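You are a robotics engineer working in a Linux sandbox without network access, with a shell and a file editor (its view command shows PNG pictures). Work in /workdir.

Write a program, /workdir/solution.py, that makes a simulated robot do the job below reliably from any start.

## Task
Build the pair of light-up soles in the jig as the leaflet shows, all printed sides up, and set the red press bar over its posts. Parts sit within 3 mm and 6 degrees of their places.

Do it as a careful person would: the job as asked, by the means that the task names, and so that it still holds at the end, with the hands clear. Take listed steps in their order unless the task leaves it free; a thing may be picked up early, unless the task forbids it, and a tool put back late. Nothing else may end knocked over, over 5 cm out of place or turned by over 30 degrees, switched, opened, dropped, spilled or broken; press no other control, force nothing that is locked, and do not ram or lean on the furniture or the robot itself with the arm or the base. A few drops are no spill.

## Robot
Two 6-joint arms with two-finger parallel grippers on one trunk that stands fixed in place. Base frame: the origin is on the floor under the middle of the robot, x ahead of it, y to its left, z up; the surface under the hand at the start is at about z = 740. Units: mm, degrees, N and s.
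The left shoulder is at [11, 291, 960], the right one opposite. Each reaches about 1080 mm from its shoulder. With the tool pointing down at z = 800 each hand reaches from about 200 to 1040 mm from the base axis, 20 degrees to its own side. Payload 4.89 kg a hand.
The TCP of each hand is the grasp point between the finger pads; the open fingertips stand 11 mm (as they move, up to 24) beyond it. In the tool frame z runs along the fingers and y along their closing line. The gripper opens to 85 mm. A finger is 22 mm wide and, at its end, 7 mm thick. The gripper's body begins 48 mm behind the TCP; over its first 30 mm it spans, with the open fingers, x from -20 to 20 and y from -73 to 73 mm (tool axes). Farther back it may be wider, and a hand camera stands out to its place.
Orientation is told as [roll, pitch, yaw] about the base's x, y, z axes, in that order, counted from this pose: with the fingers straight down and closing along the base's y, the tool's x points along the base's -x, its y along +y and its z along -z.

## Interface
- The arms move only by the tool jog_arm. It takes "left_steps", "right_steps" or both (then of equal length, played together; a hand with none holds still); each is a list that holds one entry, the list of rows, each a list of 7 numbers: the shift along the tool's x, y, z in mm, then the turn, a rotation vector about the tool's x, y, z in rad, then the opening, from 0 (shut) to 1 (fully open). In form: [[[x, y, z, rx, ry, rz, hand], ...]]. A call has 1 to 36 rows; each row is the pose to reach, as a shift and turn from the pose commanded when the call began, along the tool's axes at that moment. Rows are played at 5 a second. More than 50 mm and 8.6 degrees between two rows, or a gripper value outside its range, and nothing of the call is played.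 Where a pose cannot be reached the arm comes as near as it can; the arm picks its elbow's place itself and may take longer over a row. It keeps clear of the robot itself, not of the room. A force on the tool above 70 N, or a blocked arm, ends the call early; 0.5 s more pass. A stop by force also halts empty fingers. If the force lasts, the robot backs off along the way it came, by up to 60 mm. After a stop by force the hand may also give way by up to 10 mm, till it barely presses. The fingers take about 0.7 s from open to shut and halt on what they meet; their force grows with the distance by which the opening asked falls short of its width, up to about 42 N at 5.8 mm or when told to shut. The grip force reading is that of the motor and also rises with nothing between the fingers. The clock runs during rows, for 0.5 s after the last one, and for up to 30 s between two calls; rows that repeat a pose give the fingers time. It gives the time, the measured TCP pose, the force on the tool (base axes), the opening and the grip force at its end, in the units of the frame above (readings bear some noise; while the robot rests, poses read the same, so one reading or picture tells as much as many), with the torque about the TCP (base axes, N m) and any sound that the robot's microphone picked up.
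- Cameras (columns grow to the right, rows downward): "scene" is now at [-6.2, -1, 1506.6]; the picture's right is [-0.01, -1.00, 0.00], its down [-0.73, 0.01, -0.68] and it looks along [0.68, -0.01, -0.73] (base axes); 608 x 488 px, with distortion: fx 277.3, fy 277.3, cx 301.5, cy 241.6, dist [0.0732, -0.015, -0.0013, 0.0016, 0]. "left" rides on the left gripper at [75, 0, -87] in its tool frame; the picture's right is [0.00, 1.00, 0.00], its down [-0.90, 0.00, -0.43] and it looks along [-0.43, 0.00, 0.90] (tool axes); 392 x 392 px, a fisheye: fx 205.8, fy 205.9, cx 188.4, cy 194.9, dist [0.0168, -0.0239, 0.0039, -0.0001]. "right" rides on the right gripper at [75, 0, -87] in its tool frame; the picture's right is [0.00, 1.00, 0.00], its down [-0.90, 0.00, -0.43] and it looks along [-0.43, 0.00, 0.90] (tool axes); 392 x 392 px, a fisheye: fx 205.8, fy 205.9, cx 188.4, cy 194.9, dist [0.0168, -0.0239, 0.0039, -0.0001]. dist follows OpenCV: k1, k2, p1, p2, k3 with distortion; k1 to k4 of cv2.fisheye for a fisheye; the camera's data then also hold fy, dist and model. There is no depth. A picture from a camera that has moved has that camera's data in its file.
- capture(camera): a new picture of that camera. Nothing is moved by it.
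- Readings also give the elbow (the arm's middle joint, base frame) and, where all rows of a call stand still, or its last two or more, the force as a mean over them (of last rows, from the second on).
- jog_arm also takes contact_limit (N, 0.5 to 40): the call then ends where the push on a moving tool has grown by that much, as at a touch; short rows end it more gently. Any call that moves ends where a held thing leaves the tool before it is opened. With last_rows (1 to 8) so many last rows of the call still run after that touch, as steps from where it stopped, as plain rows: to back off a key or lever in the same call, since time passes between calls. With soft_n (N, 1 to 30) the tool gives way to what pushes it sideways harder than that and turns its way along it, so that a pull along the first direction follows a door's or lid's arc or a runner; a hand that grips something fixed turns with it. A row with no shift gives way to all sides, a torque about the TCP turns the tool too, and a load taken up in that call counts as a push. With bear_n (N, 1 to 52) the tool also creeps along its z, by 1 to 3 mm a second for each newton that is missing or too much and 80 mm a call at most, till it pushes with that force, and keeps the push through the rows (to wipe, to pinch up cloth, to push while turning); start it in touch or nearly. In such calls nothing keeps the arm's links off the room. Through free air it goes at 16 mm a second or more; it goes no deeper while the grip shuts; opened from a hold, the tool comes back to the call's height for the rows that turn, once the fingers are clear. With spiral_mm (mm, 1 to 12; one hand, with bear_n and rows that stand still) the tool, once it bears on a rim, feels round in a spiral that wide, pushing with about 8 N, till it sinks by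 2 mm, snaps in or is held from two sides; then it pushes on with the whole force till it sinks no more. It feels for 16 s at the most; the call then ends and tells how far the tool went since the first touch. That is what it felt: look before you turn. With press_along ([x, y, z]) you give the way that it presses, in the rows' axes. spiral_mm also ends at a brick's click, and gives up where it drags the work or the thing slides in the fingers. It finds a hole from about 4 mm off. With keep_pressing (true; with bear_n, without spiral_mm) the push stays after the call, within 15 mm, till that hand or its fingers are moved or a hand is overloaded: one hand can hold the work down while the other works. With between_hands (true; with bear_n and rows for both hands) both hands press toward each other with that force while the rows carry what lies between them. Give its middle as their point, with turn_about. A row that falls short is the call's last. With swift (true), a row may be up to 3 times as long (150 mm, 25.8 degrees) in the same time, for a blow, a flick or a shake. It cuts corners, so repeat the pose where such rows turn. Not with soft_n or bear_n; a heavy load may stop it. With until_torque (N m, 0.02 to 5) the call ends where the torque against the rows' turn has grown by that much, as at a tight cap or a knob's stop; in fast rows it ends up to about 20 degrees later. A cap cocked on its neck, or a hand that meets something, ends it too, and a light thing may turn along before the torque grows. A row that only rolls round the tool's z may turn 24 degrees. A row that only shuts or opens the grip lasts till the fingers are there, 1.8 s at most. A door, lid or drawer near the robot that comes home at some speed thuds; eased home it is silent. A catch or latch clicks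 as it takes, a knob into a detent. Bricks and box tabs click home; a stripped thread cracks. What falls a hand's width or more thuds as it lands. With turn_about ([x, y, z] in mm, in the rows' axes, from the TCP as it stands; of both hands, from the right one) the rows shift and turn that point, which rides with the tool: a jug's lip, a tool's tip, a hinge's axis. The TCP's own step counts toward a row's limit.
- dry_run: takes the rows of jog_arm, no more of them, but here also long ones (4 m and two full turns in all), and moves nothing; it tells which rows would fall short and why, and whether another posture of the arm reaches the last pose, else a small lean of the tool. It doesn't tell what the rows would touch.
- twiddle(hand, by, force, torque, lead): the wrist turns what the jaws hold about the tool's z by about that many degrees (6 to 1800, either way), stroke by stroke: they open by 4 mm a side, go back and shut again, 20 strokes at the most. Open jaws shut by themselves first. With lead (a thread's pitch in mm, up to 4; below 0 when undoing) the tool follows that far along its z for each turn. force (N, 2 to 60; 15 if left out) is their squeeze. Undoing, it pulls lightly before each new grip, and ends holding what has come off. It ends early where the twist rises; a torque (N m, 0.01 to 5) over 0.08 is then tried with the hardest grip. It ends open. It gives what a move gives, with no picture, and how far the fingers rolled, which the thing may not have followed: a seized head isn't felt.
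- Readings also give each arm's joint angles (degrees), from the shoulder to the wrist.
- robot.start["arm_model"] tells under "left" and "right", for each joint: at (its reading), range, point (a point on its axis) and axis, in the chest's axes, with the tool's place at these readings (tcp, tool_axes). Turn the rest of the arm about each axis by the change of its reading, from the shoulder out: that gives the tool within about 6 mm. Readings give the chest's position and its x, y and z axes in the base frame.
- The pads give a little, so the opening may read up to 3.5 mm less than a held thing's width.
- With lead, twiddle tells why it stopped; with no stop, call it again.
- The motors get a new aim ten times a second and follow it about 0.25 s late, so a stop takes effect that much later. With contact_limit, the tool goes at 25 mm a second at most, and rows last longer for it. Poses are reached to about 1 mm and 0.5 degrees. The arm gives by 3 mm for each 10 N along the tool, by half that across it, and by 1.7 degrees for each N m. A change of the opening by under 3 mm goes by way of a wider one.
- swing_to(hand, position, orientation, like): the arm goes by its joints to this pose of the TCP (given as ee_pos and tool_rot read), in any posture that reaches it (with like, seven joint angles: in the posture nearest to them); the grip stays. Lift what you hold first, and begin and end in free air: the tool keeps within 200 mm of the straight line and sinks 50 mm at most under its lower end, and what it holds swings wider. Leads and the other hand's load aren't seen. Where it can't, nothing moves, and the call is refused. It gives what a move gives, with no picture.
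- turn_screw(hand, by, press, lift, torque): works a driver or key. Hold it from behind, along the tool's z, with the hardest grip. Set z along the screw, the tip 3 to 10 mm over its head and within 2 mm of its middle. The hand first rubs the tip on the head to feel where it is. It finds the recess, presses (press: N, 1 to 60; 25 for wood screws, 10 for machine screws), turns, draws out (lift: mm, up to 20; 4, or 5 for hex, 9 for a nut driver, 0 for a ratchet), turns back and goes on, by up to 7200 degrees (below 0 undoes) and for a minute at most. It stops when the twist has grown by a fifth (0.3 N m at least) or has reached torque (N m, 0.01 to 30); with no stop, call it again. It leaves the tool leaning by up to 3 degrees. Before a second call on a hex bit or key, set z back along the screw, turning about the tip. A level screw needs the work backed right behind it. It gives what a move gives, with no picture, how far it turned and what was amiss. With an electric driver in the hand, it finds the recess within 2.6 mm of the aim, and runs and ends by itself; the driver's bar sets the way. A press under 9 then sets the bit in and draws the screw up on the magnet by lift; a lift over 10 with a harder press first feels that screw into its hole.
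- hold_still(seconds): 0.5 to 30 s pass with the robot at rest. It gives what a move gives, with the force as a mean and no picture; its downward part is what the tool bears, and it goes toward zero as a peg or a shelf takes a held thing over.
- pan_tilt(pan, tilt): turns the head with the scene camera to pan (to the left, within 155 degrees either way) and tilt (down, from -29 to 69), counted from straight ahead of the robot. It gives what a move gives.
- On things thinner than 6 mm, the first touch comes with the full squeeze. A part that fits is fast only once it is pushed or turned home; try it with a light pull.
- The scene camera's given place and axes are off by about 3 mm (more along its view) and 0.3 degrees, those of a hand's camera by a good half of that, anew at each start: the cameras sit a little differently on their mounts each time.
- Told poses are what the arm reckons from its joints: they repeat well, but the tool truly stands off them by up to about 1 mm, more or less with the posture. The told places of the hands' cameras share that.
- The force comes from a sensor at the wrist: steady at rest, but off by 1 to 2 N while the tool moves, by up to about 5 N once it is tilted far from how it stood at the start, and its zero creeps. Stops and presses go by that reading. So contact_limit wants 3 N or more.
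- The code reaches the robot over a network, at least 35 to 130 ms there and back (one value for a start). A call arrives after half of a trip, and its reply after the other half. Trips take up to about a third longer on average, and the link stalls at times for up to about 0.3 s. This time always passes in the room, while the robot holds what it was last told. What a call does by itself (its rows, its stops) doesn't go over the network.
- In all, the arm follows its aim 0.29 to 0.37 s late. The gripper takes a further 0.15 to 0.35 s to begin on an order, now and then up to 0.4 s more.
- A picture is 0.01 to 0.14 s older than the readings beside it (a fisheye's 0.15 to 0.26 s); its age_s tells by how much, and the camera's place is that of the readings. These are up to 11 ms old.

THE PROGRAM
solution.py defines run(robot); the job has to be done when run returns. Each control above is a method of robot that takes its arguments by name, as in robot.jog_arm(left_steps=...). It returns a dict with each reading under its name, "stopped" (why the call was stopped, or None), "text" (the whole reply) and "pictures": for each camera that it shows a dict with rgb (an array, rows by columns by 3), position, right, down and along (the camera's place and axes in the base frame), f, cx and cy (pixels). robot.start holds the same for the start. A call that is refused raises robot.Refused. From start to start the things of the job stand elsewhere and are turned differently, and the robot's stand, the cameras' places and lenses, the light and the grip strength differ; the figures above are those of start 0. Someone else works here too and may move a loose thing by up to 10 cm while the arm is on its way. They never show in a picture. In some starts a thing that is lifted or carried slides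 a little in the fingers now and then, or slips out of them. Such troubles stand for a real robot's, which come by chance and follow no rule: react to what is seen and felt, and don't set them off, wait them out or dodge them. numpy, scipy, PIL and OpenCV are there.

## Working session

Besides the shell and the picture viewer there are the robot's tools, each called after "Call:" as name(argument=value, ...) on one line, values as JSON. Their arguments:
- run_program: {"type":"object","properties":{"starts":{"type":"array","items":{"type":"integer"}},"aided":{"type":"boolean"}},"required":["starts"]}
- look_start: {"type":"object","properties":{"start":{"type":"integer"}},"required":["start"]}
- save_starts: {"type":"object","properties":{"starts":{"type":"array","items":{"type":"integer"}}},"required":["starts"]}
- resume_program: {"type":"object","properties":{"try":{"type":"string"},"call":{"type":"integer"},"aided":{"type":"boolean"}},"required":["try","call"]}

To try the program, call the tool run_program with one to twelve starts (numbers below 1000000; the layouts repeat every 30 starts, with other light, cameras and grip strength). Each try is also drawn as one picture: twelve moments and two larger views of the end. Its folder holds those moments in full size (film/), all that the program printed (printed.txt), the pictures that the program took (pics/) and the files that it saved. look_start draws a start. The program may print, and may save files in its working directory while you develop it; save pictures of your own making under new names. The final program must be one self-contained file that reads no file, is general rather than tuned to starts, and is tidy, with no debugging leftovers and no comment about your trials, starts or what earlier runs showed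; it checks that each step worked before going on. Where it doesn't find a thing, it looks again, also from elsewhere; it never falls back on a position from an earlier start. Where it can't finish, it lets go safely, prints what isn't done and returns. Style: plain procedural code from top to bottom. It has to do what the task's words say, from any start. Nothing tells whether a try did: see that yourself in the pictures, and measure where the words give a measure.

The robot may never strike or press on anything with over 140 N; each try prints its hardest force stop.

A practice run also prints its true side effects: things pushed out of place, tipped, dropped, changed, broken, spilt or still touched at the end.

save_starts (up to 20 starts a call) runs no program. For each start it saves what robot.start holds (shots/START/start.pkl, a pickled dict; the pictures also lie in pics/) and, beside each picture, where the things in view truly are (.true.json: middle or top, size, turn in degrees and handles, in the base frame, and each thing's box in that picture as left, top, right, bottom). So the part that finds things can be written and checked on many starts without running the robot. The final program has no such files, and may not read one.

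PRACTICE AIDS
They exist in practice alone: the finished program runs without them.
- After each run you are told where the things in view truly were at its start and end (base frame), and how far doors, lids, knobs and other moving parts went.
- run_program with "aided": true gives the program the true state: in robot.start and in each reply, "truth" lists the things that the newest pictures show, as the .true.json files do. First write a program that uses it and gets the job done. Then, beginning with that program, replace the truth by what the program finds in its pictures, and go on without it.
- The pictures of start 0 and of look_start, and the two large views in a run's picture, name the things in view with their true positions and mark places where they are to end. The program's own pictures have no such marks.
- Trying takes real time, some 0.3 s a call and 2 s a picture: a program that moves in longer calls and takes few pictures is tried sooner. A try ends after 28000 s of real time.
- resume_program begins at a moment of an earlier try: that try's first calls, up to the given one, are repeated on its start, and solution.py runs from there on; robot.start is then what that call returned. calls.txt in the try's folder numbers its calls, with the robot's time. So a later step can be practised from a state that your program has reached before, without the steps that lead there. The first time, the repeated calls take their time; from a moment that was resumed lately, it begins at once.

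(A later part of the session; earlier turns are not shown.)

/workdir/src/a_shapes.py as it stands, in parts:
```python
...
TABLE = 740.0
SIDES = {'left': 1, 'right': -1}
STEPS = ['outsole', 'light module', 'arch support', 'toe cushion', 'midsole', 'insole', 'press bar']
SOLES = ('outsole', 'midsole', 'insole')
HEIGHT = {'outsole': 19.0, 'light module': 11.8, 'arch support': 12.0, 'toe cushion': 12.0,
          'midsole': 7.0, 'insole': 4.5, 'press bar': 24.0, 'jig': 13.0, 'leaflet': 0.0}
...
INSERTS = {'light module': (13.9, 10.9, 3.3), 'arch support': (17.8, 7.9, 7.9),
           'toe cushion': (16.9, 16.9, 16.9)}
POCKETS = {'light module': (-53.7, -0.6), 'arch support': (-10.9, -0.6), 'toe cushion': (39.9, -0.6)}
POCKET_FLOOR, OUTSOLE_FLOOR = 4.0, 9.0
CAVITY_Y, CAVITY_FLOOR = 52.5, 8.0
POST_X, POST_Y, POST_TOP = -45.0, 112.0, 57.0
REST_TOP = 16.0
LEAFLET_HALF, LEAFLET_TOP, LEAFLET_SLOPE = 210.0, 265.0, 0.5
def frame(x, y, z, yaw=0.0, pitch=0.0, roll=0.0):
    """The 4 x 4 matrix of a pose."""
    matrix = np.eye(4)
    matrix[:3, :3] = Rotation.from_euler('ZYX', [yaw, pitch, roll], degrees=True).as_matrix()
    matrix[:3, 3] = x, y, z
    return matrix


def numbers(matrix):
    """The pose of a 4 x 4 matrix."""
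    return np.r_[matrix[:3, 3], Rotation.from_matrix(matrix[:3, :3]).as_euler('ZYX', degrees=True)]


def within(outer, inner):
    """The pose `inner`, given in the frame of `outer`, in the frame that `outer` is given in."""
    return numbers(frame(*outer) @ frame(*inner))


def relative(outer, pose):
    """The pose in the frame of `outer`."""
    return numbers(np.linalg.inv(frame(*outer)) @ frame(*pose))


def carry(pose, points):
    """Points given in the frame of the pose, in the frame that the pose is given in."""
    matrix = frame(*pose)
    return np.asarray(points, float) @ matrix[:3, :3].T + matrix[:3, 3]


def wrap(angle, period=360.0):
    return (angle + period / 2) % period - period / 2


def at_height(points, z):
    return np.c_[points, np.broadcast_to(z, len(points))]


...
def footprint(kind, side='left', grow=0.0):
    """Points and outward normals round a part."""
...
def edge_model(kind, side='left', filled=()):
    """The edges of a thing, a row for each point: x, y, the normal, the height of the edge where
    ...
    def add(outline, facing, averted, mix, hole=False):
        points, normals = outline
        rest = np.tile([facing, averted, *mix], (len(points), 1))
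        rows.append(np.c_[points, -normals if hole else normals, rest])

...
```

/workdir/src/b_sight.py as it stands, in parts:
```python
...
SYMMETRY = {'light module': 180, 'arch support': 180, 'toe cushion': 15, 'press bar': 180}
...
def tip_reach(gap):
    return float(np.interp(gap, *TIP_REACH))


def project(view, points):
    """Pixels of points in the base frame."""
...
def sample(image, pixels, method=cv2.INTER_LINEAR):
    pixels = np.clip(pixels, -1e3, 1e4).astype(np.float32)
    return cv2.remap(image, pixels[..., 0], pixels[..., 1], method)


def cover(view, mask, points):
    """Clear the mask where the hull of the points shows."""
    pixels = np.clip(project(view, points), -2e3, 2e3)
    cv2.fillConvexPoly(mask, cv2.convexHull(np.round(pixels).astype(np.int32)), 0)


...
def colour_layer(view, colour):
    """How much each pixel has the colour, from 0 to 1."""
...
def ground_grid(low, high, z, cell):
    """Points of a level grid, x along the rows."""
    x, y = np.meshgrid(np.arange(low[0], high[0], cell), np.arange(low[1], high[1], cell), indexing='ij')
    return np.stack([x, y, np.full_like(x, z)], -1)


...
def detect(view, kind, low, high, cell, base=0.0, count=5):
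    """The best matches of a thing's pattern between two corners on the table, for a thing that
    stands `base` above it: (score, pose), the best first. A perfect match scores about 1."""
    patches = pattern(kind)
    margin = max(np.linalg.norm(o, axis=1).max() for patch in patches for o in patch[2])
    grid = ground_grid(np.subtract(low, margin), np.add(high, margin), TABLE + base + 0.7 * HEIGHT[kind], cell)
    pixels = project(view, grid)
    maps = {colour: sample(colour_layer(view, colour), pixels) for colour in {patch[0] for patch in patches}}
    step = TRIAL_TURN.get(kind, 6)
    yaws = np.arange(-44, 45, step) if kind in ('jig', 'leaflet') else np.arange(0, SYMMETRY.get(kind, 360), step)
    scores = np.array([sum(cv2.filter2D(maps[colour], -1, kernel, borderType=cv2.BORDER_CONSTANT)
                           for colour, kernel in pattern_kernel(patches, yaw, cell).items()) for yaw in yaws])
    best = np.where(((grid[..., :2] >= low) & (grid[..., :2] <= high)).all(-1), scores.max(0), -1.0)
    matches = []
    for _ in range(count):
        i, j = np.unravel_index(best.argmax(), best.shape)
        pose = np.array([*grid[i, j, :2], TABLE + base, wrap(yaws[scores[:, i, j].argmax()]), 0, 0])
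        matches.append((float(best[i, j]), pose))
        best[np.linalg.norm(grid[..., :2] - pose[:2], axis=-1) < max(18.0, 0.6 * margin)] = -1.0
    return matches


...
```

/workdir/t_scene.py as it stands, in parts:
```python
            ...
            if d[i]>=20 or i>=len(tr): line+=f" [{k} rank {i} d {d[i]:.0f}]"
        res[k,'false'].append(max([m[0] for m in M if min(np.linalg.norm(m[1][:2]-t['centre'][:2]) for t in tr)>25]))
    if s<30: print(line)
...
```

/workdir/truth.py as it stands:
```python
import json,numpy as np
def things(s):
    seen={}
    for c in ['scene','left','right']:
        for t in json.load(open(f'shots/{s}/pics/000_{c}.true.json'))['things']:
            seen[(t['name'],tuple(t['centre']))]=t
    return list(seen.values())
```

```bash
cd /workdir; sed -i 's/for t in tr)>25\]))/for t in tr)>25]+[0]))/' t_scene.py; python3 t_scene.py
```

```text
0 jig 0.88 [668  52   1] leaf 0.86 [902  57   0]
1 jig 0.88 [616 156   1] leaf 0.87 [847 217   2] true 848.0 207.0 2.0 [arch support rank 4 d 6] [arch support rank 3 d 8]
2 jig 0.87 [612 104   1] leaf 0.88 [847 102  -2] true 854.0 92.0 -2.0 [arch support rank 3 d 207] [arch support rank 2 d 8]
3 jig 0.89 [620 100   1] leaf 0.86 [857 142   0] true 847.0 138.0 0.0 [toe cushion rank 2 d 9]
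4 jig 0.86 [724 200   1] leaf 0.75 [972 162   2] [arch support rank 4 d 279] [arch support rank 3 d 132] [toe cushion rank 2 d 8]
5 jig 0.87 [724  56   1] leaf 0.76 [937  92 -10] [arch support rank 0 d 122] [arch support rank 0 d 200] [toe cushion rank 2 d 10]
6 jig 0.88 [624 196   1] leaf 0.85 [862 182   0] [arch support rank 1 d 231]
7 jig 0.86 [676  96   1] leaf 0.63 [922 117   0] [arch support rank 4 d 355] [arch support rank 3 d 331] [toe cushion rank 3 d 14]
8 jig 0.85 [628 100   1] leaf 0.85 [847  42  -6] true 830.0 29.0 -5.0 [arch support rank 2 d 19] [toe cushion rank 4 d 7]
9 jig 0.88 [672 148   1] leaf 0.63 [877 142   2] [arch support rank 0 d 307] [arch support rank 0 d 270]
10 jig 0.87 [616 148   1] leaf 0.87 [867 177   0] true 866.0 177.0 0.0 [arch support rank 4 d 198]
11 jig 0.87 [672 152   1] leaf 0.86 [897 127   0] true 891.0 122.0 0.0 [arch support rank 2 d 194] [arch support rank 0 d 226]
12 jig 0.84 [724 256   1] leaf 0.80 [977 302   0] [arch support rank 2 d 251] [arch support rank 2 d 83]
13 jig 0.86 [620 152   1] leaf 0.87 [852 237   8] true 844.0 250.0 7.0 [arch support rank 4 d 204] [arch support rank 4 d 212]
14 jig 0.86 [672 100   1] leaf 0.88 [917  37  -2] [arch support rank 3 d 271] [arch support rank 3 d 4]
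15 jig 0.87 [756 100   1] leaf 0.75 [992  92   0] [arch support rank 2 d 250] [arch support rank 0 d 108] [toe cushion rank 2 d 6]
16 jig 0.85 [672 200   1] leaf 0.87 [917 182  -2] [outsole rank 2 d 6] [arch support rank 2 d 151] [arch support rank 2 d 10] [toe cushion rank 2 d 8]
17 jig 0.87 [616 204   1] leaf 0.87 [862 232  -2] [arch support rank 4 d 77] [arch support rank 4 d 5]
18 jig 0.84 [624 108   1] leaf 0.76 [837  57   0] true 829.0 46.0 1.0 [arch support rank 3 d 181]
19 jig 0.89 [612 144   1] leaf 0.87 [857 157  -2] [arch support rank 0 d 315]
20 jig 0.87 [712 156   1] leaf 0.88 [937 182   6] [arch support rank 3 d 8]
21 jig 0.86 [720 152   1] leaf 0.84 [952 167  -2] [outsole rank 3 d 1] [arch support rank 3 d 119] [arch support rank 0 d 103]
22 jig 0.88 [616  52   1] leaf 0.87 [862  67  -2] true 862.0 55.0 -2.0 [arch support rank 2 d 7]
23 jig 0.87 [616 204   1] leaf 0.87 [867 247  -2] true 863.0 235.0 -2.0 [arch support rank 3 d 5]
24 jig 0.86 [712 200   1] leaf 0.87 [952 227   2] [light module rank 2 d 8] [arch support rank 1 d 151] [arch support rank 0 d 262]
25 jig 0.86 [768 100   1] leaf 0.84 [962 132  -6] [arch support rank 4 d 4]
26 jig 0.87 [664 156   1] leaf 0.87 [907 142   2] [arch support rank 3 d 6] [arch support rank 4 d 5]
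27 jig 0.89 [620  96   1] leaf 0.83 [857 107   4] [arch support rank 3 d 10]
28 jig 0.86 [672 256   1] leaf 0.86 [887 207   0] true 880.0 194.0 0.0
29 jig 0.87 [716 148   1] leaf 0.74 [957  57  -4] [arch support rank 2 d 4] [arch support rank 2 d 58]
3.6805148124694824
('arch support', 'err') [ 0.82  3.19  6.19  8.85 18.59]
('arch support', 'false') [0.53 0.59 0.68 0.73 0.76]
('arch support', 'hit') [0.53 0.56 0.65 0.75 0.83]
('arch support', 'yaw') [ 0.   0.   9.5 19.  37. ]
('insole', 'err') [ 0.74  3.62  8.58 14.31 18.62]
('insole', 'false') [0.45 0.47 0.49 0.51 0.51]
('insole', 'hit') [0.74 0.79 0.88 0.94 0.95]
('insole', 'yaw') [  0.    0.    1.    3.1 176. ]
('light module', 'err') [ 0.74  1.76  6.11 10.37 18.49]
('light module', 'false') [0.   0.   0.21 0.27 0.35]
('light module', 'hit') [0.2  0.56 0.68 0.72 0.78]
('light module', 'yaw') [ 0.   2.9 13.5 69.2 87. ]
('midsole', 'err') [ 0.74  2.85  7.33 12.26 17.96]
('midsole', 'false') [0.35 0.35 0.36 0.38 0.38]
('midsole', 'hit') [0.67 0.73 0.77 0.8  0.83]
('midsole', 'yaw') [0. 0. 2. 3. 3.]
('outsole', 'err') [ 0.8   2.36  5.82  9.87 14.26]
('outsole', 'false') [0.42 0.43 0.44 0.46 0.47]
('outsole', 'hit') [0.39 0.58 0.69 0.74 0.78]
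('outsole', 'yaw') [0.  0.  1.5 3.  3. ]
('press bar', 'err') [ 2.72  3.62  5.89 10.61 14.15]
('press bar', 'false') [0.37 0.48 0.57 0.59 0.6 ]
('press bar', 'hit') [0.66 0.8  0.88 0.92 0.94]
('press bar', 'yaw') [0. 0. 1. 1. 2.]
('toe cushion', 'err') [ 1.56  3.22  6.48 10.26 14.37]
('toe cushion', 'false') [0.   0.   0.   0.13 0.18]
('toe cushion', 'hit') [0.1  0.18 0.65 0.77 0.82]
('toe cushion', 'yaw') [0. 1. 4. 7. 7.]
```

```bash
cd /workdir; sed -i 's/max(18.0, 0.6 \* margin)/max(26.0, 0.6 * margin)/' src/b_sight.py; cat > src/c_arms.py <<'E'
# ---------------------------------------------------------------- arms

TOOL = np.diag([-1.0, 1.0, -1.0, 1.0])  # the tool's axes in the hand's frame
FULL_OPENING = 85.0
TRAVEL = TABLE + 105.0  # the TCP's height at which fingers and load clear the posts
PARKED = {'left': np.array([430.0, 560, 1020, 0, 0, 0]), 'right': np.array([430.0, -560, 1020, 0, 0, 0])}
CAMERA_OFFSET = 75.0
# The arm: TCP to wrist along the tool, the wrist's step forward and sideways, the wrist's turn.
TOOL_LENGTH, WRIST_STEP, WRIST_SIDE, WRIST_TURN = 242.0, 100.0, 134.0, 171.0
# Shoulder to wrist: as far as fine work goes, and as far as the arm is ever stretched.
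EASY_STRETCH, FULL_STRETCH = 803.0, 812.0
# Balls round the open gripper, its camera and the wrist: x, y, z in the hand's frame and radius.
HAND_BALLS = np.array([(0, 45, -10, 16), (0, -45, -10, 16), (0, 52, 45, 26), (0, -52, 45, 26), (0, 0, 90, 46),
                       (-75, 0, 90, 32), (0, 0, 170, 50), (0, 0, 245, 62)], float)


def lifted(pose, z):
    """The pose at another height."""
    return np.r_[pose[:2], z, pose[3:]]


def tcp(rig, hand):
    """The hand's measured pose, its yaw counted on past half a turn like that of the aim."""
    roll, pitch, yaw = rig['reading'][hand + '_tool_rot']
    near = rig['aim'][hand][3] if hand in rig['aim'] else 0.0
    return np.array([*rig['reading'][hand + '_ee_pos'], near + wrap(yaw - near), pitch, roll])


def gap(rig, hand):
    return rig['reading'][hand + '_finger_gap']


def posture(rig, hand, pose):
    """How far the arm is stretched at the pose, and the angle of its last joint."""
    axes = frame(*pose)[:3, :3]
    wrist = pose[:3] + TOOL_LENGTH * axes[:, 2] - rig['shoulders'][hand]
    heading = np.arctan2(wrist[1], wrist[0]) + SIDES[hand] * np.arcsin(
        min(1.0, WRIST_SIDE / np.hypot(wrist[0], wrist[1])))
    step = np.cross([-np.sin(heading), np.cos(heading), 0], axes[:, 2])
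    step /= np.linalg.norm(step)
    wrist -= WRIST_STEP * step
    turn = np.degrees(np.arctan2(np.cross(step, axes[:, 0]) @ axes[:, 2], step @ axes[:, 0]))
    turn += 360 * np.round((pose[3] - np.degrees(heading) - turn) / 360)
    return np.hypot(wrist[:2] @ [np.cos(heading), np.sin(heading)], wrist[2]), turn


def unwound(rig, hand, pose):
    """The pose with its yaw counted so that the last joint is within half a turn."""
    return pose - [0, 0, 0, 360 * np.round(posture(rig, hand, pose)[1] / 360), 0, 0]


def leaflet_room(rig, pose, load=0.0):
    """The distance from the leaflet of the hand and of a load that reaches so far along its x."""
    if rig['leaflet'] is None:
        return np.inf
    balls = np.vstack([HAND_BALLS, [(x, 0, -25, 20 if load else 0) for x in (-load, load)]])
    x, y, z = carry(relative(rig['leaflet'], pose), balls[:, :3]).T
    in_front = (z * LEAFLET_SLOPE - x) / np.hypot(1, LEAFLET_SLOPE)
    return (np.max([in_front, np.abs(y) - LEAFLET_HALF, z - LEAFLET_TOP], axis=0) - balls[:, 3]).min()


def feasible(rig, hand, pose, stretch=EASY_STRETCH, load=0.0, room=10.0):
    """Whether the arm reaches the pose with the hand clear of the leaflet."""
    length, turn = posture(rig, hand, pose)
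    return length <= stretch and abs(wrap(turn)) <= WRIST_TURN and leaflet_room(rig, pose, load) >= room


def drawn_in(rig, hand, pose, distance):
    """The pose shifted toward the robot."""
    inward = rig['shoulders'][hand][:2] - pose[:2]
    return pose + np.r_[distance * inward / np.linalg.norm(inward), 0, 0, 0, 0]


def move(rig, hand, *poses, opening=None, step=45.0, rest=0, **options):
    """Go through the poses on straight lines, then stay for `rest` rows. False if the arm stopped
    or fell short on the way."""
    if opening is not None:
        rig['opening'][hand] = float(np.clip(opening, 0, FULL_OPENING))
    path, last = [], rig['aim'][hand]
    for pose in poses:
        rows = max(np.linalg.norm((pose - last)[:3]) / step, np.linalg.norm((pose - last)[3:]) / 8.0)
        path += list(np.linspace(last, pose, int(np.ceil(rows)) + 1)[1:])
        last = pose
    path += [last] * max(rest, 0 if path else 1)
    while path:
        turns = np.cumsum(np.linalg.norm(np.diff([rig['aim'][hand], *path], axis=0)[:, 3:], axis=1))
        count = min(36, int((turns < 170).sum()))
        from_tool = np.linalg.inv(frame(*rig['aim'][hand]) @ TOOL)
        rows = []
        for pose in path[:count]:
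            change = from_tool @ frame(*pose) @ TOOL
            rows.append([*change[:3, 3].tolist(), *Rotation.from_matrix(change[:3, :3]).as_rotvec().tolist(),
                         rig['opening'][hand] / FULL_OPENING])
        reading = rig['reading'] = rig['robot'].jog_arm(**{hand + '_steps': [rows]}, **options)
        rig['aim'][hand], path = path[count - 1], path[count:]
        if reading['stopped'] or 'out of reach' in reading['text']:
            rig['aim'][hand] = tcp(rig, hand)
            return False
    return True


def travel(rig, hand, goal, load=0.0, **options):
    """Go up to the travelling height, over to the goal round the leaflet, and down to it."""
    goal = unwound(rig, hand, goal)
    start, end = (lifted(pose, max(pose[2], TRAVEL)) for pose in (rig['aim'][hand], goal))
    detours = sorted(itertools.product((0, 60, 130, 220), repeat=2), key=sum)
    for back_start, back_end in detours:
        route = [start, drawn_in(rig, hand, start, back_start), drawn_in(rig, hand, end, back_end), end]
        if all(posture(rig, hand, pose)[0] <= FULL_STRETCH + 1 and leaflet_room(rig, pose, load) >= 5
               for pose in np.linspace(route[1], route[2], 12)):
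            break
    return move(rig, hand, *route, goal, **options)


def park(rig, hand):
    if np.linalg.norm(rig['aim'][hand][:3] - PARKED[hand][:3]) > 20:
        move(rig, hand, lifted(rig['aim'][hand], max(rig['aim'][hand][2], TRAVEL)))
        travel(rig, hand, PARKED[hand], opening=FULL_OPENING)


def make_room_for(rig, hand):
    park(rig, 'right' if hand == 'left' else 'left')


def touch_down(rig, hand, pose, force=4.0, step=4.0):
    """Go to the pose gently, or until the hand meets something. True if it met nothing."""
    return move(rig, hand, pose, step=step, contact_limit=force)


def set_opening(rig, hand, opening):
    move(rig, hand, opening=opening, rest=5)


def look(rig, hand):
    """A view from the hand's camera."""
    picture = rig['robot'].capture(camera=hand)['pictures'][hand]
    return make_view(picture, rig['mount'][hand], tcp(rig, hand), gap(rig, hand), rig['leaflet'])


def look_down_on(rig, hand, point, z=TRAVEL):
    """A view from straight above a point, or from as near to that as the hand can get."""
    make_room_for(rig, hand)
    outward = np.subtract(point[:2], rig['shoulders'][hand][:2])
    yaw = 0.5 * np.degrees(np.arctan2(outward[1], outward[0]))
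    ideal = within([point[0], point[1], z, yaw], [CAMERA_OFFSET, 0, 0])
    for distance in range(0, 400, 10):
        pose = drawn_in(rig, hand, ideal, distance)
        if feasible(rig, hand, pose, room=20.0):
            break
    travel(rig, hand, pose, opening=FULL_OPENING, rest=3)
    return look(rig, hand)


E
cat > src/d_find.py <<'E'
# ---------------------------------------------------------------- finding things

WORK_LOW, WORK_HIGH = np.array([330.0, -620.0]), np.array([1110.0, 800.0])
LEAST_SCORE, LEAST_QUALITY = 0.3, 0.45
# How far the numbers of a pose may be off: for a thing on its usual support, and for one that may
# lie on anything.
LYING, ANYHOW = (8, 8, 0.7, 10, 0.3, 0.3), (8, 8, 10, 10, 8, 8)


def usual_base(kind):
    return REST_TOP if kind in ('midsole', 'insole') else 0.0


def table_outline(view):
    """The hull of the table's top in the base frame."""
    grid = ground_grid(WORK_LOW - 100, WORK_HIGH + 100, TABLE, 5.0)
    blue = (sample(colour_layer(view, 'table'), project(view, grid)) > 0.5).astype(np.uint8)
    _, labels, stats, _ = cv2.connectedComponentsWithStats(cv2.erode(blue, np.ones((3, 3), np.uint8)))
    if len(stats) < 2:
        return cv2.convexHull(grid[..., :2].reshape(-1, 2).astype(np.float32))
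    return cv2.convexHull(grid[labels == 1 + stats[1:, cv2.CC_STAT_AREA].argmax(), :2].astype(np.float32))


def on_table(rig, point, margin=0.0):
    return cv2.pointPolygonTest(rig['table'], (float(point[0]), float(point[1])), True) >= margin


def survey(rig):
    """Take the arms out of the way and a new picture of the whole table. The jig, once a hand has
    measured it, shows how far the head camera is off."""
    for hand in SIDES:
        park(rig, hand)
    picture = rig['robot'].capture(camera='scene')['pictures']['scene']
    view = make_view(picture, leaflet=rig['leaflet'])
    view['camera'][:2, 3] += rig['head_shift']
    rig.update(overview=view, spots={}, set_down=[])
    return view


def find_fixtures(rig):
    """Find the jig, the leaflet and the table with the head camera. Gives the jig's rough pose."""
    for pan, tilt in ((8, 46), (-12, 42), (28, 42)):
        for hand in SIDES:
            park(rig, hand)
        rig['reading'] = rig['robot'].pan_tilt(pan=pan, tilt=tilt)
        rig['reading'] = rig['robot'].hold_still(seconds=0.5)
        view = survey(rig)
        jig_score, jig = detect(view, 'jig', WORK_LOW, WORK_HIGH, 4.0, count=1)[0]
        if jig_score > 0.55:
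            score, leaflet = detect(view, 'leaflet', jig[:2] + [100, -400], jig[:2] + [500, 400], 5.0, count=1)[0]
            rig['table'] = table_outline(view)
            rig['leaflet'] = leaflet if score > 0.55 else None
            return jig
    return None


def calibrate(rig, hand, rough):
    """Measure the jig as this arm reckons it, and how the camera truly sits on the hand: from views
    with the wrist at three turns, and a touch that tells the height of the jig's top."""
    make_room_for(rig, hand)
    above = np.r_[rough[:2], TRAVEL + 25, rough[3], 0, 0]
    while not feasible(rig, hand, above):
        above = drawn_in(rig, hand, above, 10)
    views = []
    for turn in np.array([-85, 85, 0]) * SIDES[hand]:
        travel(rig, hand, above + [0, 0, 0, turn, 0, 0], opening=FULL_OPENING, rest=3)
        views.append(look(rig, hand))
    model = edge_model('jig')
    guess = detect(views[-1], 'jig', rough[:2] - 60, rough[:2] + 60, 2.5, count=1)[0][1]
    jig, quality = fit(views[-1:], model, guess, (8, 8, 3, 5, 0.3, 0.3), reaches=(8, 6, 4, 2.5))
    if quality < LEAST_QUALITY:
        return False
    spots = [within(jig, [x, y, TRAVEL - TABLE]) for x, y in ((-40, 0), (-75, 0), (-5, 104 * SIDES[hand]))]
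    spot = next((np.r_[s[:4], 0, 0] for s in spots if feasible(rig, hand, np.r_[s[:4], 0, 0])), None)
    if spot is None:
        return False
    top = TABLE + HEIGHT['jig'] + tip_reach(5)
    travel(rig, hand, lifted(spot, top + 12), opening=5, rest=2)
    touched = not touch_down(rig, hand, lifted(rig['aim'][hand], top - 5), force=3.0, step=2.0)
    jig[2] = tcp(rig, hand)[2] - tip_reach(5) - HEIGHT['jig']
    move(rig, hand, lifted(rig['aim'][hand], TRAVEL))
    values, quality = fit(views, model, np.r_[jig[:4], 0, 0], (8, 8, 0.02, 5, 0.1, 0.1),
                          mount_spread=(3, 3, 4, 0.4, 0.4, 0.4), reaches=(8, 6, 4, 2.5, 1.5, 1.5))
    if not touched or abs(jig[2] - TABLE) > 3 or quality < LEAST_QUALITY:
        return False
    rig['jig'][hand], rig['mount'][hand] = np.r_[values[:4], 0, 0], values[6:]
    return True


def seat_in_jig(rig, kind, side):
    """Where a part belongs, in the jig's frame. What goes into an outsole follows that outsole."""
    if kind == 'press bar':
        return np.array([POST_X, 0, CAVITY_FLOOR + OUTSOLE_FLOOR + HEIGHT['midsole'] + HEIGHT['insole'], 90, 0, 0])
    cavity = np.array([0, SIDES[side] * CAVITY_Y, CAVITY_FLOOR, 0, 0, 0])
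    if kind == 'outsole':
        return cavity
    outsole = rig['outsoles'].get(side, cavity)
    if kind in INSERTS:
        return within(outsole, [POCKETS[kind][0], POCKETS[kind][1] * SIDES[side], POCKET_FLOOR])
    return within(outsole, [0, 0, OUTSOLE_FLOOR + (HEIGHT['midsole'] if kind == 'insole' else 0)])


def seat(rig, hand, kind, side):
    return within(rig['jig'][hand], seat_in_jig(rig, kind, side))


def is_built_in(rig, kind, pose):
    """Whether a find is merely a part that is in place already."""
    layers = SOLES if kind in SOLES else (kind,)
    return any(np.linalg.norm(seat(rig, 'left', done, side)[:2] - pose[:2]) < (22 if kind in SOLES else 12)
               for done, side in rig['done'] if done in layers and STEPS.index(done) >= STEPS.index(kind))


def loose_matches(rig, view, kind, low, high, cell):
    """Matches of a part's pattern that may be loose parts of that kind, the best first."""
    return [(score, pose) for score, pose in detect(view, kind, low, high, cell, usual_base(kind), count=7)
            if score > LEAST_SCORE and on_table(rig, pose, -10) and not is_built_in(rig, kind, pose)]


def spots(rig, kind):
    """The places in the last survey that are still to be looked at for a part of this kind."""
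    if kind not in rig['spots']:
        matches = loose_matches(rig, rig['overview'], kind, WORK_LOW, WORK_HIGH, 3.0)
        rig['spots'][kind] = [pose for score, pose in matches if score > 0.6 * matches[0][0]][:4]
    return rig['spots'][kind]


def identify(rig, view, kind, near, radius=130.0):
    """Find a loose part round a point in a hand's view. Gives its side and its pose, or None."""
    sides = list(SIDES) if kind in SOLES else ['left']
    turns = {'insole': (0, 180), 'light module': (0, 45, 90, 135)}.get(kind, (0,))
    cell = 1.5 if kind in INSERTS else 2.5
    matches = loose_matches(rig, view, kind, near[:2] - radius, near[:2] + radius, cell)
    matches.sort(key=lambda match: np.linalg.norm(match[1][:2] - near[:2]) / 600 - match[0])
    for spread in (LYING, ANYHOW):
        for _, guess in matches[:3]:
            fits = [(*fit([view], edge_model(kind, side), guess + [0, 0, 0, turn, 0, 0], spread), side)
                    for side in sides for turn in turns]
            pose, quality, side = max(fits, key=lambda entry: entry[1])
            if quality > LEAST_QUALITY + 0.1:
                return side, pose
    return None


E
cat > src/e_work.py <<'E'
# ---------------------------------------------------------------- grasping

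# Where the fingers take a part: how far along it, its width there, the tips' height over its underside.
GRIP = {'outsole': (-28.0, 58.0, 9.0), 'light module': (0.0, 21.8, 5.5), 'arch support': (0.0, 15.8, 5.5),
        'toe cushion': (0.0, 33.8, 5.5), 'midsole': (-28.0, 50.0, 3.5), 'insole': (-28.0, 50.0, 1.8),
        'press bar': (0.0, 28.0, 11.0)}
LOAD = {'outsole': 100.0, 'midsole': 95.0, 'insole': 95.0, 'press bar': 115.0}
FINGER_PLAY, SQUEEZE = 4.5, 7.0


def grip_in_part(kind, turn, width, lean=0.0):
    """The hand's pose in the part's frame. A leaning hand has the lowest corner of its pads near
    the part's middle."""
    along, _, height = GRIP[kind]
    if not lean:
        return np.array([along, 0, height + tip_reach(width), turn, 0, 0])
    corner = within([along, 0, 0, turn], [2.5 * np.sign(lean), 0, 2.5, 0, lean])
    return within(corner, [11 * np.sign(lean) * -1, 0, tip_reach(width)])


def room_map(view, kind, side, pose):
    """A function that gives the distance of points from whatever lies on the table round a part."""
    grid = ground_grid(pose[:2] - 130, pose[:2] + 130, TABLE, 1.0)
    others = ((colour_layer(view, 'table') < 0.3) & (view['clear'] > 0)).astype(np.uint8)
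    outline = footprint(kind, side, 1.5)[0]
    for piece in np.array_split(np.argsort(outline[:, 0]), 6 if kind in SOLES else 1):
        ends = np.abs(outline[:, 0] - outline[piece, 0].mean()) <= np.ptp(outline[piece, 0]) / 2 + 5
        cover(view, others, carry(pose, np.vstack([at_height(outline[ends], z) for z in (0, HEIGHT[kind])])))
    taken = cv2.morphologyEx(sample(others, project(view, grid), cv2.INTER_NEAREST), cv2.MORPH_OPEN,
                             np.ones((3, 3), np.uint8))
    room = cv2.distanceTransform(1 - taken, cv2.DIST_L2, 5) - cv2.distanceTransform(taken, cv2.DIST_L2, 5)
    return lambda points: sample(room, (points[None, :, :2] - grid[0, 0, :2])[..., ::-1])[0]


def hits_post(rig, hand, pose, opening):
    """Whether the gripper at this pose would meet one of the jig's posts."""
    posts = carry(relative(pose, rig['jig'][hand]),
                  [(POST_X, y, z) for y in (-POST_Y, POST_Y) for z in (POST_TOP, POST_TOP - 15, POST_TOP - 30)])
    x, y, z = np.abs(posts[:, 0]), np.abs(posts[:, 1]), posts[:, 2] + tip_reach(opening)
    fingers = (x < 19) & (y < opening / 2 + 15) & (z > 0)
    knuckles = (x < 24) & (y < opening / 2 + 15 + np.minimum(2.5 * (z - 35), 24)) & (z > 35)
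    body = np.linalg.norm(posts[:, None] - HAND_BALLS[4:, :3], axis=2) < HAND_BALLS[4:, 3] + 8
    return bool(fingers.any() or knuckles.any() or body.any())


def seating_pose(rig, hand, kind, side, held):
    """The hand's pose that puts the held part into its seat, and the seat turned as the part then
    lies; None if the arm can't. `held` is the part's pose in the hand's frame."""
    place, options = seat(rig, hand, kind, side), []
    for turn in range(0, 360, SYMMETRY.get(kind, 360)):
        turned = place + [0, 0, 0, turn, 0, 0]
        pose = hand_for(turned, held)
        if all(feasible(rig, hand, p, load=LOAD.get(kind, 0)) for p in (pose, lifted(pose, TRAVEL))):
            pose = unwound(rig, hand, pose)
            awkward = abs(wrap(pose[3] - place[3])) if kind != 'press bar' else abs(posture(rig, hand, pose)[1])
            options.append((awkward, pose, turned))
    return min(options, key=lambda option: option[0])[1:] if options else None


def hand_for(place, held):
    """The hand's pose that brings the held part to the place, with the fingertips level."""
    pose = numbers(frame(*place) @ np.linalg.inv(frame(*held)))
    pose[5] = 0.0
    return pose + np.r_[place[:3] - within(pose, held)[:3], 0, 0, 0]


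def plan_grasp(rig, kind, side, pose, room=None, hands=tuple(SIDES)):
    """The best way to take a part that belongs on this side. A direct grasp can put it into its
    seat; after any other it has to be set down where it is easier to take."""
    level = np.r_[pose[:4], 0, 0]
    outline = footprint(kind, side)[0]
    plans = []
    for hand, turn in itertools.product(hands, range(0, 360, 15 if kind in INSERTS else 180)):
        square = kind == 'toe cushion' or turn % 180 == 0
        width = GRIP[kind][1] if square else np.ptp(outline @ frame(0, 0, 0, turn)[:2, 1])
        opening = width + 2 * FINGER_PLAY
        for lean in (0, 10, -10, 18, -18, 26, 34, 42) if kind in INSERTS else (0,):
            grip = grip_in_part(kind, turn, width, lean)
            goal = unwound(rig, hand, within(level, grip))
            if not all(feasible(rig, hand, p, FULL_STRETCH - 3 if lean else EASY_STRETCH, LOAD.get(kind, 0))
                       for p in (goal, lifted(goal, TRAVEL))) or hits_post(rig, hand, goal, opening):
                continue
            direct = square and not lean and seating_pose(rig, hand, kind, side, relative(grip, np.zeros(6))) is not None
            length, wrist = posture(rig, hand, goal)
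            cost = (0 if direct else 30) + abs(lean) / 4 + abs(wrist) / 60 + length / 100 + max(0, length - 770) / 10
            cost += 0 if square else 3 + abs(wrap(turn, 90)) / 4
            if room is not None:
                tips = [(x, s * y, -tip_reach(width)) for x in (-11, -4, 4, 11) for s in (1, -1)
                        for y in (opening / 2, opening / 2 + 7)]
                space = room(carry(goal, tips)).min()
                cost += 2 * np.clip(6 - space, 0, 6) + 12 * np.clip(0.5 - space, 0, 4)
            cost += 25 * sum(np.linalg.norm(failed[:2] - goal[:2]) < 12 and abs(wrap(failed[3] - goal[3], 180)) < 20
                             for failed in rig['failed_grasps'])
            plans.append(dict(hand=hand, grip=grip, width=width, direct=direct, cost=cost))
            break
    return min(plans, key=lambda plan: plan['cost']) if plans else None


def is_holding(rig, hand, width):
    return width - 4.5 < gap(rig, hand) < width + 2.0


def grasp(rig, kind, side, pose, plan, top_view):
    """Take the part. Gives its pose in the hand's frame, or None with the hand empty and up."""
    hand, width = plan['hand'], plan['width']
    goal = within(np.r_[pose[:4], 0, 0], plan['grip'])
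    hover = max(TABLE + 34, pose[2] + HEIGHT[kind] + 10) - pose[2] - GRIP[kind][2]
    if not travel(rig, hand, lifted(goal, goal[2] + hover), opening=width + 2 * FINGER_PLAY, rest=3):
        rig['failed_grasps'].append(goal)
        return None
    view, model = look(rig, hand), edge_model(kind, side)
    pose, quality = fit([top_view, view], model, pose, (3, 3, 4, 3, 2, 2), reaches=(5, 3, 2, 1.5))
    if fit([view], model, pose, np.full(6, 0.2), reaches=(1.5,))[1] < LEAST_QUALITY - 0.1:
        return None
    if kind == 'toe cushion':
        pose[3] = goal[3] - plan['grip'][3]
    goal = unwound(rig, hand, within(np.r_[pose[:4], 0, 0], plan['grip']))
    goal[2] += within(pose, [GRIP[kind][0], 0, 0])[2] - pose[2]
    move(rig, hand, lifted(goal, goal[2] + hover - 3), step=3.0)
    touch_down(rig, hand, goal, step=3.0)
    if tcp(rig, hand)[2] < goal[2] + 1.5:
        move(rig, hand, opening=width - SQUEEZE, rest=5)
        if is_holding(rig, hand, width):
            held = relative(tcp(rig, hand), pose)
            if move(rig, hand, lifted(rig['aim'][hand], goal[2] + 15), step=5.0) and is_holding(rig, hand, width):
                return held
        set_opening(rig, hand, width + 2 * FINGER_PLAY)
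    rig['failed_grasps'].append(goal)
    move(rig, hand, lifted(rig['aim'][hand], TRAVEL))
    return None


def measure_held(rig, hand, kind, side, held):
    """Look at the part in the fingers. Gives its pose in the hand's frame (None if it isn't seen
    there) and the view. It may have slid along the pads or swung between them."""
    view, model, now = look(rig, hand), edge_model(kind, side), tcp(rig, hand)
    in_hand = dict(view, camera=np.linalg.inv(frame(*now)) @ view['camera'])
    spin = 0.01 if kind == 'toe cushion' else 3.0
    sat, sat_quality = fit([in_hand], model, held, (1.0, 2.0, 0.25, spin, 0.4, 0.4), reaches=(4, 2.5, 1.5, 1.5))
    slid, slid_quality = fit([in_hand], model, held, (5, 2.0, 3, spin, 6, 1.5), reaches=(12, 8, 5, 2.5, 1.5, 1.5))
    if max(sat_quality, slid_quality) < LEAST_QUALITY - 0.1:
        return None, view
    return (slid if slid_quality > sat_quality + 0.1 else sat), view


# ---------------------------------------------------------------- seating

# How far over its seat a part first meets the edge of its recess, or the bar its posts.
ENTRY = {'outsole': 5.0, 'light module': 5.0, 'arch support': 5.0, 'toe cushion': 5.0, 'midsole': 10.0,
         'insole': 3.0, 'press bar': 20.5}


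def measure_outsole(rig, hand, side, view):
    """Note how the outsole lies in its cavity, which leaves it some play."""
    filled = [kind for kind in INSERTS if (kind, side) in rig['done']]
    guess = within(rig['jig'][hand], rig['outsoles'].get(side, seat_in_jig(rig, 'outsole', side)))
    pose, quality = fit([view], edge_model('outsole', side, filled), guess, (1, 1, 0.15, 1, 0.1, 0.1), reaches=(2.5, 1.5, 1.5))
    if quality > LEAST_QUALITY:
        found = relative(rig['jig'][hand], pose)
        rig['outsoles'][side] = np.r_[found[:2], CAVITY_FLOOR, found[3], 0, 0]


def wiggle(rig, hand, radius, turn, press):
    """Press on lightly and feel round in a spiral, rocking about the vertical, and come back."""
    middle = rig['aim'][hand]
    start = lifted(middle, tcp(rig, hand)[2] - press)
    shares = np.r_[np.linspace(0.3, 1, 20), np.ones(8), 0.6, 0.3, 0]
    angles = np.arange(len(shares)) * 2 * np.pi / 7.5
    move(rig, hand, *(start + share * np.array([radius * np.cos(a), radius * np.sin(a), 0, turn * np.sin(0.6 * a), 0, 0])
                      for share, a in zip(shares, angles)))


def insert(rig, kind, side, hand, held):
    """Bring the held part into its seat. True once it is as deep as the fingers let it go."""
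    load = LOAD.get(kind, 0)
    width = GRIP[kind][1]
    for height in (ENTRY[kind] + (13 if kind in INSERTS else 10), ENTRY[kind] + 3):
        seating = seating_pose(rig, hand, kind, side, held)
        if seating is None:
            return False
        goal = seating[0]
        if height > ENTRY[kind] + 3:
            arrived = travel(rig, hand, lifted(goal, goal[2] + height), load, rest=3)
        else:
            arrived = move(rig, hand, lifted(goal, goal[2] + height), step=3.0, rest=2, contact_limit=5.0)
            rig['aim'][hand] = tcp(rig, hand)
        if not is_holding(rig, hand, width):
            return False
        held, view = measure_held(rig, hand, kind, side, held)
        if held is None:
            return False
        if kind in INSERTS:
            outline = footprint(kind, grow=2.0)[0]
            cover(view, view['clear'], carry(within(tcp(rig, hand), held),
                                             np.vstack([at_height(outline, z) for z in (0, HEIGHT[kind])])))
            measure_outsole(rig, hand, side, view)
    goal, place = seating_pose(rig, hand, kind, side, held)
    tips = -tip_reach(width) - within(held, [GRIP[kind][0], 0, 0])[2]
    lowest = goal[2] + (0 if kind == 'press bar' else max(0.0, ENTRY[kind] - tips))
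    move(rig, hand, lifted(goal, goal[2] + ENTRY[kind] + 1.2), rest=1)
    slack = min(1.2, (goal[2] + ENTRY[kind] - lowest) / 2)
    for radius in (1.0, 1.8, 2.6, None):
        touch_down(rig, hand, lifted(goal, lowest - 2.0), step=1.5)
        if tcp(rig, hand)[2] < lowest + slack:
            return True
        if radius is None or not is_holding(rig, hand, width):
            return False
        wiggle(rig, hand, radius, radius * (0.4 if load else 1.2), 1.5)


def let_go(rig, hand, width):
    set_opening(rig, hand, width + 6)
    move(rig, hand, lifted(rig['aim'][hand], rig['aim'][hand][2] + 20), step=7.0)


def check_seat(rig, hand, kind, side):
    """Look at a seat. Gives the part's pose in the seat's frame, or None if it isn't there."""
    place = seat(rig, hand, kind, side)
    view = look_down_on(rig, hand, place if kind == 'press bar' else seat(rig, hand, 'outsole', side),
                        TRAVEL + (60 if kind == 'press bar' else 0))
    spread = (2, 2, 0.5, 3, 1, 1) if kind in INSERTS else (2, 2, 3, 2, 2, 2)
    pose, quality = fit([view], edge_model(kind, side), place, spread, reaches=(4, 2.5, 1.5, 1.5))
    if quality < LEAST_QUALITY:
        return None
    offset = relative(place, pose)
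    if kind not in ('insole', 'press bar'):
        measure_outsole(rig, hand, side, view)
    return offset


def free_place(rig, hand, kind, side, pose, held, lean):
    """A free place on the table where this hand can set the held part down and a hand can take it
    from for its seat. Gives the part's pose there."""
    view = rig['overview']
    grid = ground_grid(WORK_LOW, WORK_HIGH, TABLE, 5.0)
    blue = (sample(colour_layer(view, 'table'), project(view, grid)) > 0.4).astype(np.uint8)
    for other in rig['set_down']:
        blue[np.linalg.norm(grid[..., :2] - other[:2], axis=-1) < other[2]] = 0
    room = cv2.distanceTransform(np.pad(blue, 1), cv2.DIST_L2, 5)[1:-1, 1:-1] * 5.0
    need = LOAD.get(kind, 35) + 25
    places = grid[::4, ::4][room[::4, ::4] > need]
    cost = np.linalg.norm(places[:, :2] - pose[:2], axis=1) + np.linalg.norm(places[:, :2] - rig['jig'][hand][:2], axis=1)
    for place in places[np.argsort(cost)][:200]:
        for yaw in ((pose[3],) if lean else ()) + (rig['jig'][hand][3], 60, -60):
            there = np.r_[place, yaw, 0, 0]
            goal = hand_for(there, held)
            if all(feasible(rig, hand, p, EASY_STRETCH - 10, LOAD.get(kind, 0), 25) for p in (goal, lifted(goal, TRAVEL))) \
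                    and not hits_post(rig, hand, goal, FULL_OPENING):
                onward = plan_grasp(rig, kind, side, there)
                if onward is not None and onward['direct'] and onward['cost'] < 12:
                    return there
    return None


def set_down(rig, hand, kind, side, pose, held, width):
    """Put the held part down on a free place of the table, from where it is taken anew."""
    place = free_place(rig, hand, kind, side, pose, held, abs(rig['aim'][hand][4]) > 5)
    if place is None:
        place = pose
    goal = hand_for(place, held)
    travel(rig, hand, lifted(goal, goal[2] + 30), LOAD.get(kind, 0))
    if is_holding(rig, hand, width):
        touch_down(rig, hand, lifted(rig['aim'][hand], goal[2] - 3), force=3.0, step=3.0)
    let_go(rig, hand, width + 4)
    rig['set_down'].append((*place[:2], LOAD.get(kind, 20) + 15))
    return place


# ---------------------------------------------------------------- the job


def open_sides(rig, kind):
    return [side for side in (['left'] if kind == 'press bar' else SIDES) if (kind, side) not in rig['done']]


def choose_side(rig, kind, pose):
    """The open seat that suits a part at this pose best, with an eye on the next part of its kind."""
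    sides = open_sides(rig, kind)

    def cost(side, at):
        plan = plan_grasp(rig, kind, side, at)
        return plan['cost'] if plan else 100.0

    if len(sides) == 1:
        return sides[0]
    others = spots(rig, kind)[:1]
    return min(sides, key=lambda side: cost(side, pose) + sum(
        cost(rest, other) for other in others for rest in sides if rest != side))


def build_in(rig, kind, rough):
    """Try to bring the part near a rough pose into its seat. True if that went as planned."""
    plan = plan_grasp(rig, kind, choose_side(rig, kind, rough), rough)
    hand = plan['hand'] if plan else min(SIDES, key=lambda h: np.linalg.norm(rig['shoulders'][h][:2] - rough[:2]))
    for _ in range(3):
        view = look_down_on(rig, hand, rough, TRAVEL + (50 if kind == 'press bar' else 0))
        found = identify(rig, view, kind, rough)
        if found is None:
            return False
        side, pose = found
        if kind not in SOLES:
            side = choose_side(rig, kind, pose)
        room = room_map(view, kind, side, pose) if pose[2] < TABLE + 5 else None
        plan = plan_grasp(rig, kind, side, pose, room)
        if plan is None or (kind, side) in rig['done']:
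            return False
        if plan['hand'] == hand and np.linalg.norm(pose[:2] - rough[:2]) < 30:
            break
        hand, rough = plan['hand'], pose
    else:
        return False
    held = grasp(rig, kind, side, pose, plan, view)
    if held is None:
        spots(rig, kind).insert(0, pose)
        return True
    if not plan['direct']:
        spots(rig, kind).insert(0, set_down(rig, hand, kind, side, pose, held, plan['width']))
        return True
    inserted = insert(rig, kind, side, hand, held)
    let_go(rig, hand, plan['width'])
    offset = check_seat(rig, hand, kind, side)
    if offset is not None:
        rig['done'].append((kind, side))
    return offset is not None


def do_step(rig, kind):
    """Bring every part of one kind into its seat."""
    for _ in range(8):
        if not open_sides(rig, kind):
            return True
        if not spots(rig, kind):
            survey(rig)
        if spots(rig, kind) and not build_in(rig, kind, spots(rig, kind).pop(0)):
            survey(rig)
    return not open_sides(rig, kind)


def run(robot):
    start = robot.start
    rig = dict(robot=robot, reading=start, aim={}, opening={hand: FULL_OPENING for hand in SIDES},
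               mount={hand: np.zeros(6) for hand in SIDES}, jig={}, leaflet=None, head_shift=np.zeros(2),
               outsoles={}, done=[], failed_grasps=[],
               shoulders={hand: np.add(start['chest position'], start['arm_model'][hand]['point'][0])
                          for hand in SIDES})
    for hand in SIDES:
        rig['aim'][hand] = tcp(rig, hand)
    rough = find_fixtures(rig)
    if rough is None or not all(any(calibrate(rig, hand, rough) for _ in range(3)) for hand in ('left', 'right')):
        print('Not done: the jig was not found.')
        return
    rig['head_shift'] = rig['jig']['left'][:2] - rough[:2]
    rig['overview']['camera'][:2, 3] += rig['head_shift']
    if rig['leaflet'] is not None:
        rig['leaflet'][:2] += rig['head_shift']
    for kind in STEPS:
        if not do_step(rig, kind):
            print('Not done:', kind)
            break
    for hand in SIDES:
        park(rig, hand)
E
cat > src/z_dev.py <<'E'


# ======================= development logging =======================
import pickle as _pk, time as _time
np.set_printoptions(precision=2, suppress=True, linewidth=220)
_D = dict(rig=None, n=0, fits=[])
def _t(): return f"[{_D['rig']['reading']['t']:.0f}s c{_D.get('calls',0)}]" if _D['rig'] else ''
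def _f(v):
    if isinstance(v, np.ndarray): return '(' + ' '.join(f'{x:.2f}'.rstrip('0').rstrip('.') for x in v.ravel()[:12]) + ')'
    if isinstance(v, dict): return '' if ('image' in v or 'robot' in v) else '{' + ' '.join(f'{k}={_f(x)}' for k, x in v.items()) + '}'
    if isinstance(v, (tuple, list)): return '[' + ' '.join(_f(x) for x in v) + ']'
    if isinstance(v, float): return f'{v:.2f}'
    return '' if callable(v) else str(v)
def _wrap(name, pre=False, extra=None):
    f = globals()[name]
    def g(*a, **k):
        if a and isinstance(a[0], dict) and 'robot' in a[0]: _D['rig'] = a[0]
        if pre: print(_t(), '>', name, _f(a), _f(k))
        r = f(*a, **k)
        print(_t(), ' ', name, '' if pre else _f([x for x in a if isinstance(x, str)]), '->', _f(r), extra(a, r) if extra else '')
        return r
    globals()[name] = g
_fit = fit
def fit(views, model, guess, spread, *a, **k):
    r = _fit(views, model, guess, spread, *a, **k)
    print('        fit', [v.get('n') for v in views], _f(r[0]), f'q={r[1]:.2f}')
    _D['fits'].append(([(v.get('n'), v['camera']) for v in views], model, np.array(guess), spread, k, r))
    return r
_mv = make_view
def make_view(picture, *a, **k):
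    v = _mv(picture, *a, **k); _D['n'] += 1; v['n'] = _D['n']
    _pk.dump((picture, [np.copy(x) if isinstance(x, np.ndarray) else x for x in a], k), open(f"view{_D['n']}.pkl", 'wb'))
    return v
_move = move
def move(rig, hand, *poses, **k):
    _D['rig'] = rig
    ok = _move(rig, hand, *poses, **k); r = rig['reading']
    if not ok or 'contact_limit' in k or (not poses) or len(poses) > 8:
        print('      move', hand, 'ok' if ok else 'STOP', _f(tcp(rig, hand)), 'want', _f(poses[-1]) if poses else '', 'F', r[hand + '_contact_force'], 'T', r[hand + '_wrist_torque'], 'gap', gap(rig, hand),
              (r['stopped'] or '')[:90] if 'as much as was asked' not in (r['stopped'] or '') else '', [l[:200] for l in r['text'].split('\n') if 'reach' in l or 'sound' in l or 'heard' in l] or '')
    elif any(w in r['text'] for w in ('sound', 'heard')): print('      SOUND', [l for l in r['text'].split('\n') if 'sound' in l or 'heard' in l])
    return ok
for _n in ('build_in', 'set_down', 'insert'): _wrap(_n, pre=True)
for _n in ('identify', 'grasp', 'measure_held', 'check_seat', 'find_fixtures', 'survey') + EXTRA_LOG: 
    if _n in globals(): _wrap(_n)
_wrap('calibrate', extra=lambda a, r: _f(a[0]['jig'].get(a[1])) + _f(a[0]['mount'][a[1]]) + _f(a[0]['leaflet']))
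_grasp = grasp
def grasp(rig, kind, side, pose, plan, *a):
    print('      plan', _f(plan)); return _grasp(rig, kind, side, pose, plan, *a)
class _Counter:
    def __init__(s, r): s.r = r; s.start = r.start; s.Refused = r.Refused
    def __getattr__(s, n):
        f = getattr(s.r, n)
        def g(**k):
            _D['calls'] = _D.get('calls', 0) + 1
            return f(**k)
        return g
_run = run
def run(robot):
    try: _run(_Counter(robot))
    finally:
        _pk.dump(_D['fits'], open('fits.pkl', 'wb'))
        for i in range(12): print('.' * 200)
        print('END', _t(), len(_D['rig']['done']), 'done; views', _D['n'], 'cpu', round(_time.process_time()))
E
cat > build.sh <<'E'
#!/bin/bash
# build.sh dev|final
cd /workdir
cat src/a_shapes.py src/b_sight.py src/c_arms.py src/d_find.py src/e_work.py > core.py
if [ "$1" = dev ]; then (cat core.py; echo "EXTRA_LOG = ($2)"; cat src/z_dev.py) > solution.py; else cp core.py solution.py; fi
python3 -c "import ast,sys; ast.parse(open('/workdir/solution.py').read())" && echo built
E
chmod +x build.sh; ./build.sh dev
python3 - <<'E'
from core import *
np.set_printoptions(precision=2,suppress=True)
for lean in (0,30,-18):
    g=grip_in_part('toe cushion',0,34,lean); print(lean,g,carry(g,[(11,0,-tip_reach(34)),(-11,0,-tip_reach(34)),(-75,0,87)]))
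rig=dict(shoulders={'left':np.array([60,420,960.]),'right':np.array([60,-420,960.])},leaflet=None)
print(posture(rig,'left',np.array([620.1,450.4,840.1,0.1,25,0.3])), np.sqrt(425**2+392**2+2*425*392*np.cos(np.radians(90.5))),-12.8)
print(posture(rig,'right',np.array([793.9,-59.4,811.4,0.2,25,0.3])),13.3)
E
```

```text
built
0 [ 0.    0.   28.33  0.    0.    0.  ] [[ 11.     0.     5.5 ]
 [-11.     0.     5.5 ]
 [-75.     0.   115.33]]
30 [ 4.39  0.   27.77  0.   30.    0.  ] [[  2.5    0.     2.5 ]
 [-16.55   0.    13.5 ]
 [-17.06   0.   140.62]]
-18 [  0.91   0.    27.61   0.   -18.     0.  ] [[ 18.42   0.     9.3 ]
 [ -2.5    0.     2.5 ]
 [-97.31   0.    87.18]]
(np.float64(575.5950815168254), np.float64(-12.826195005708028)) 575.6572924683069 -12.8
(np.float64(816.8189657861013), np.float64(-13.29978399095523)) 13.3
```

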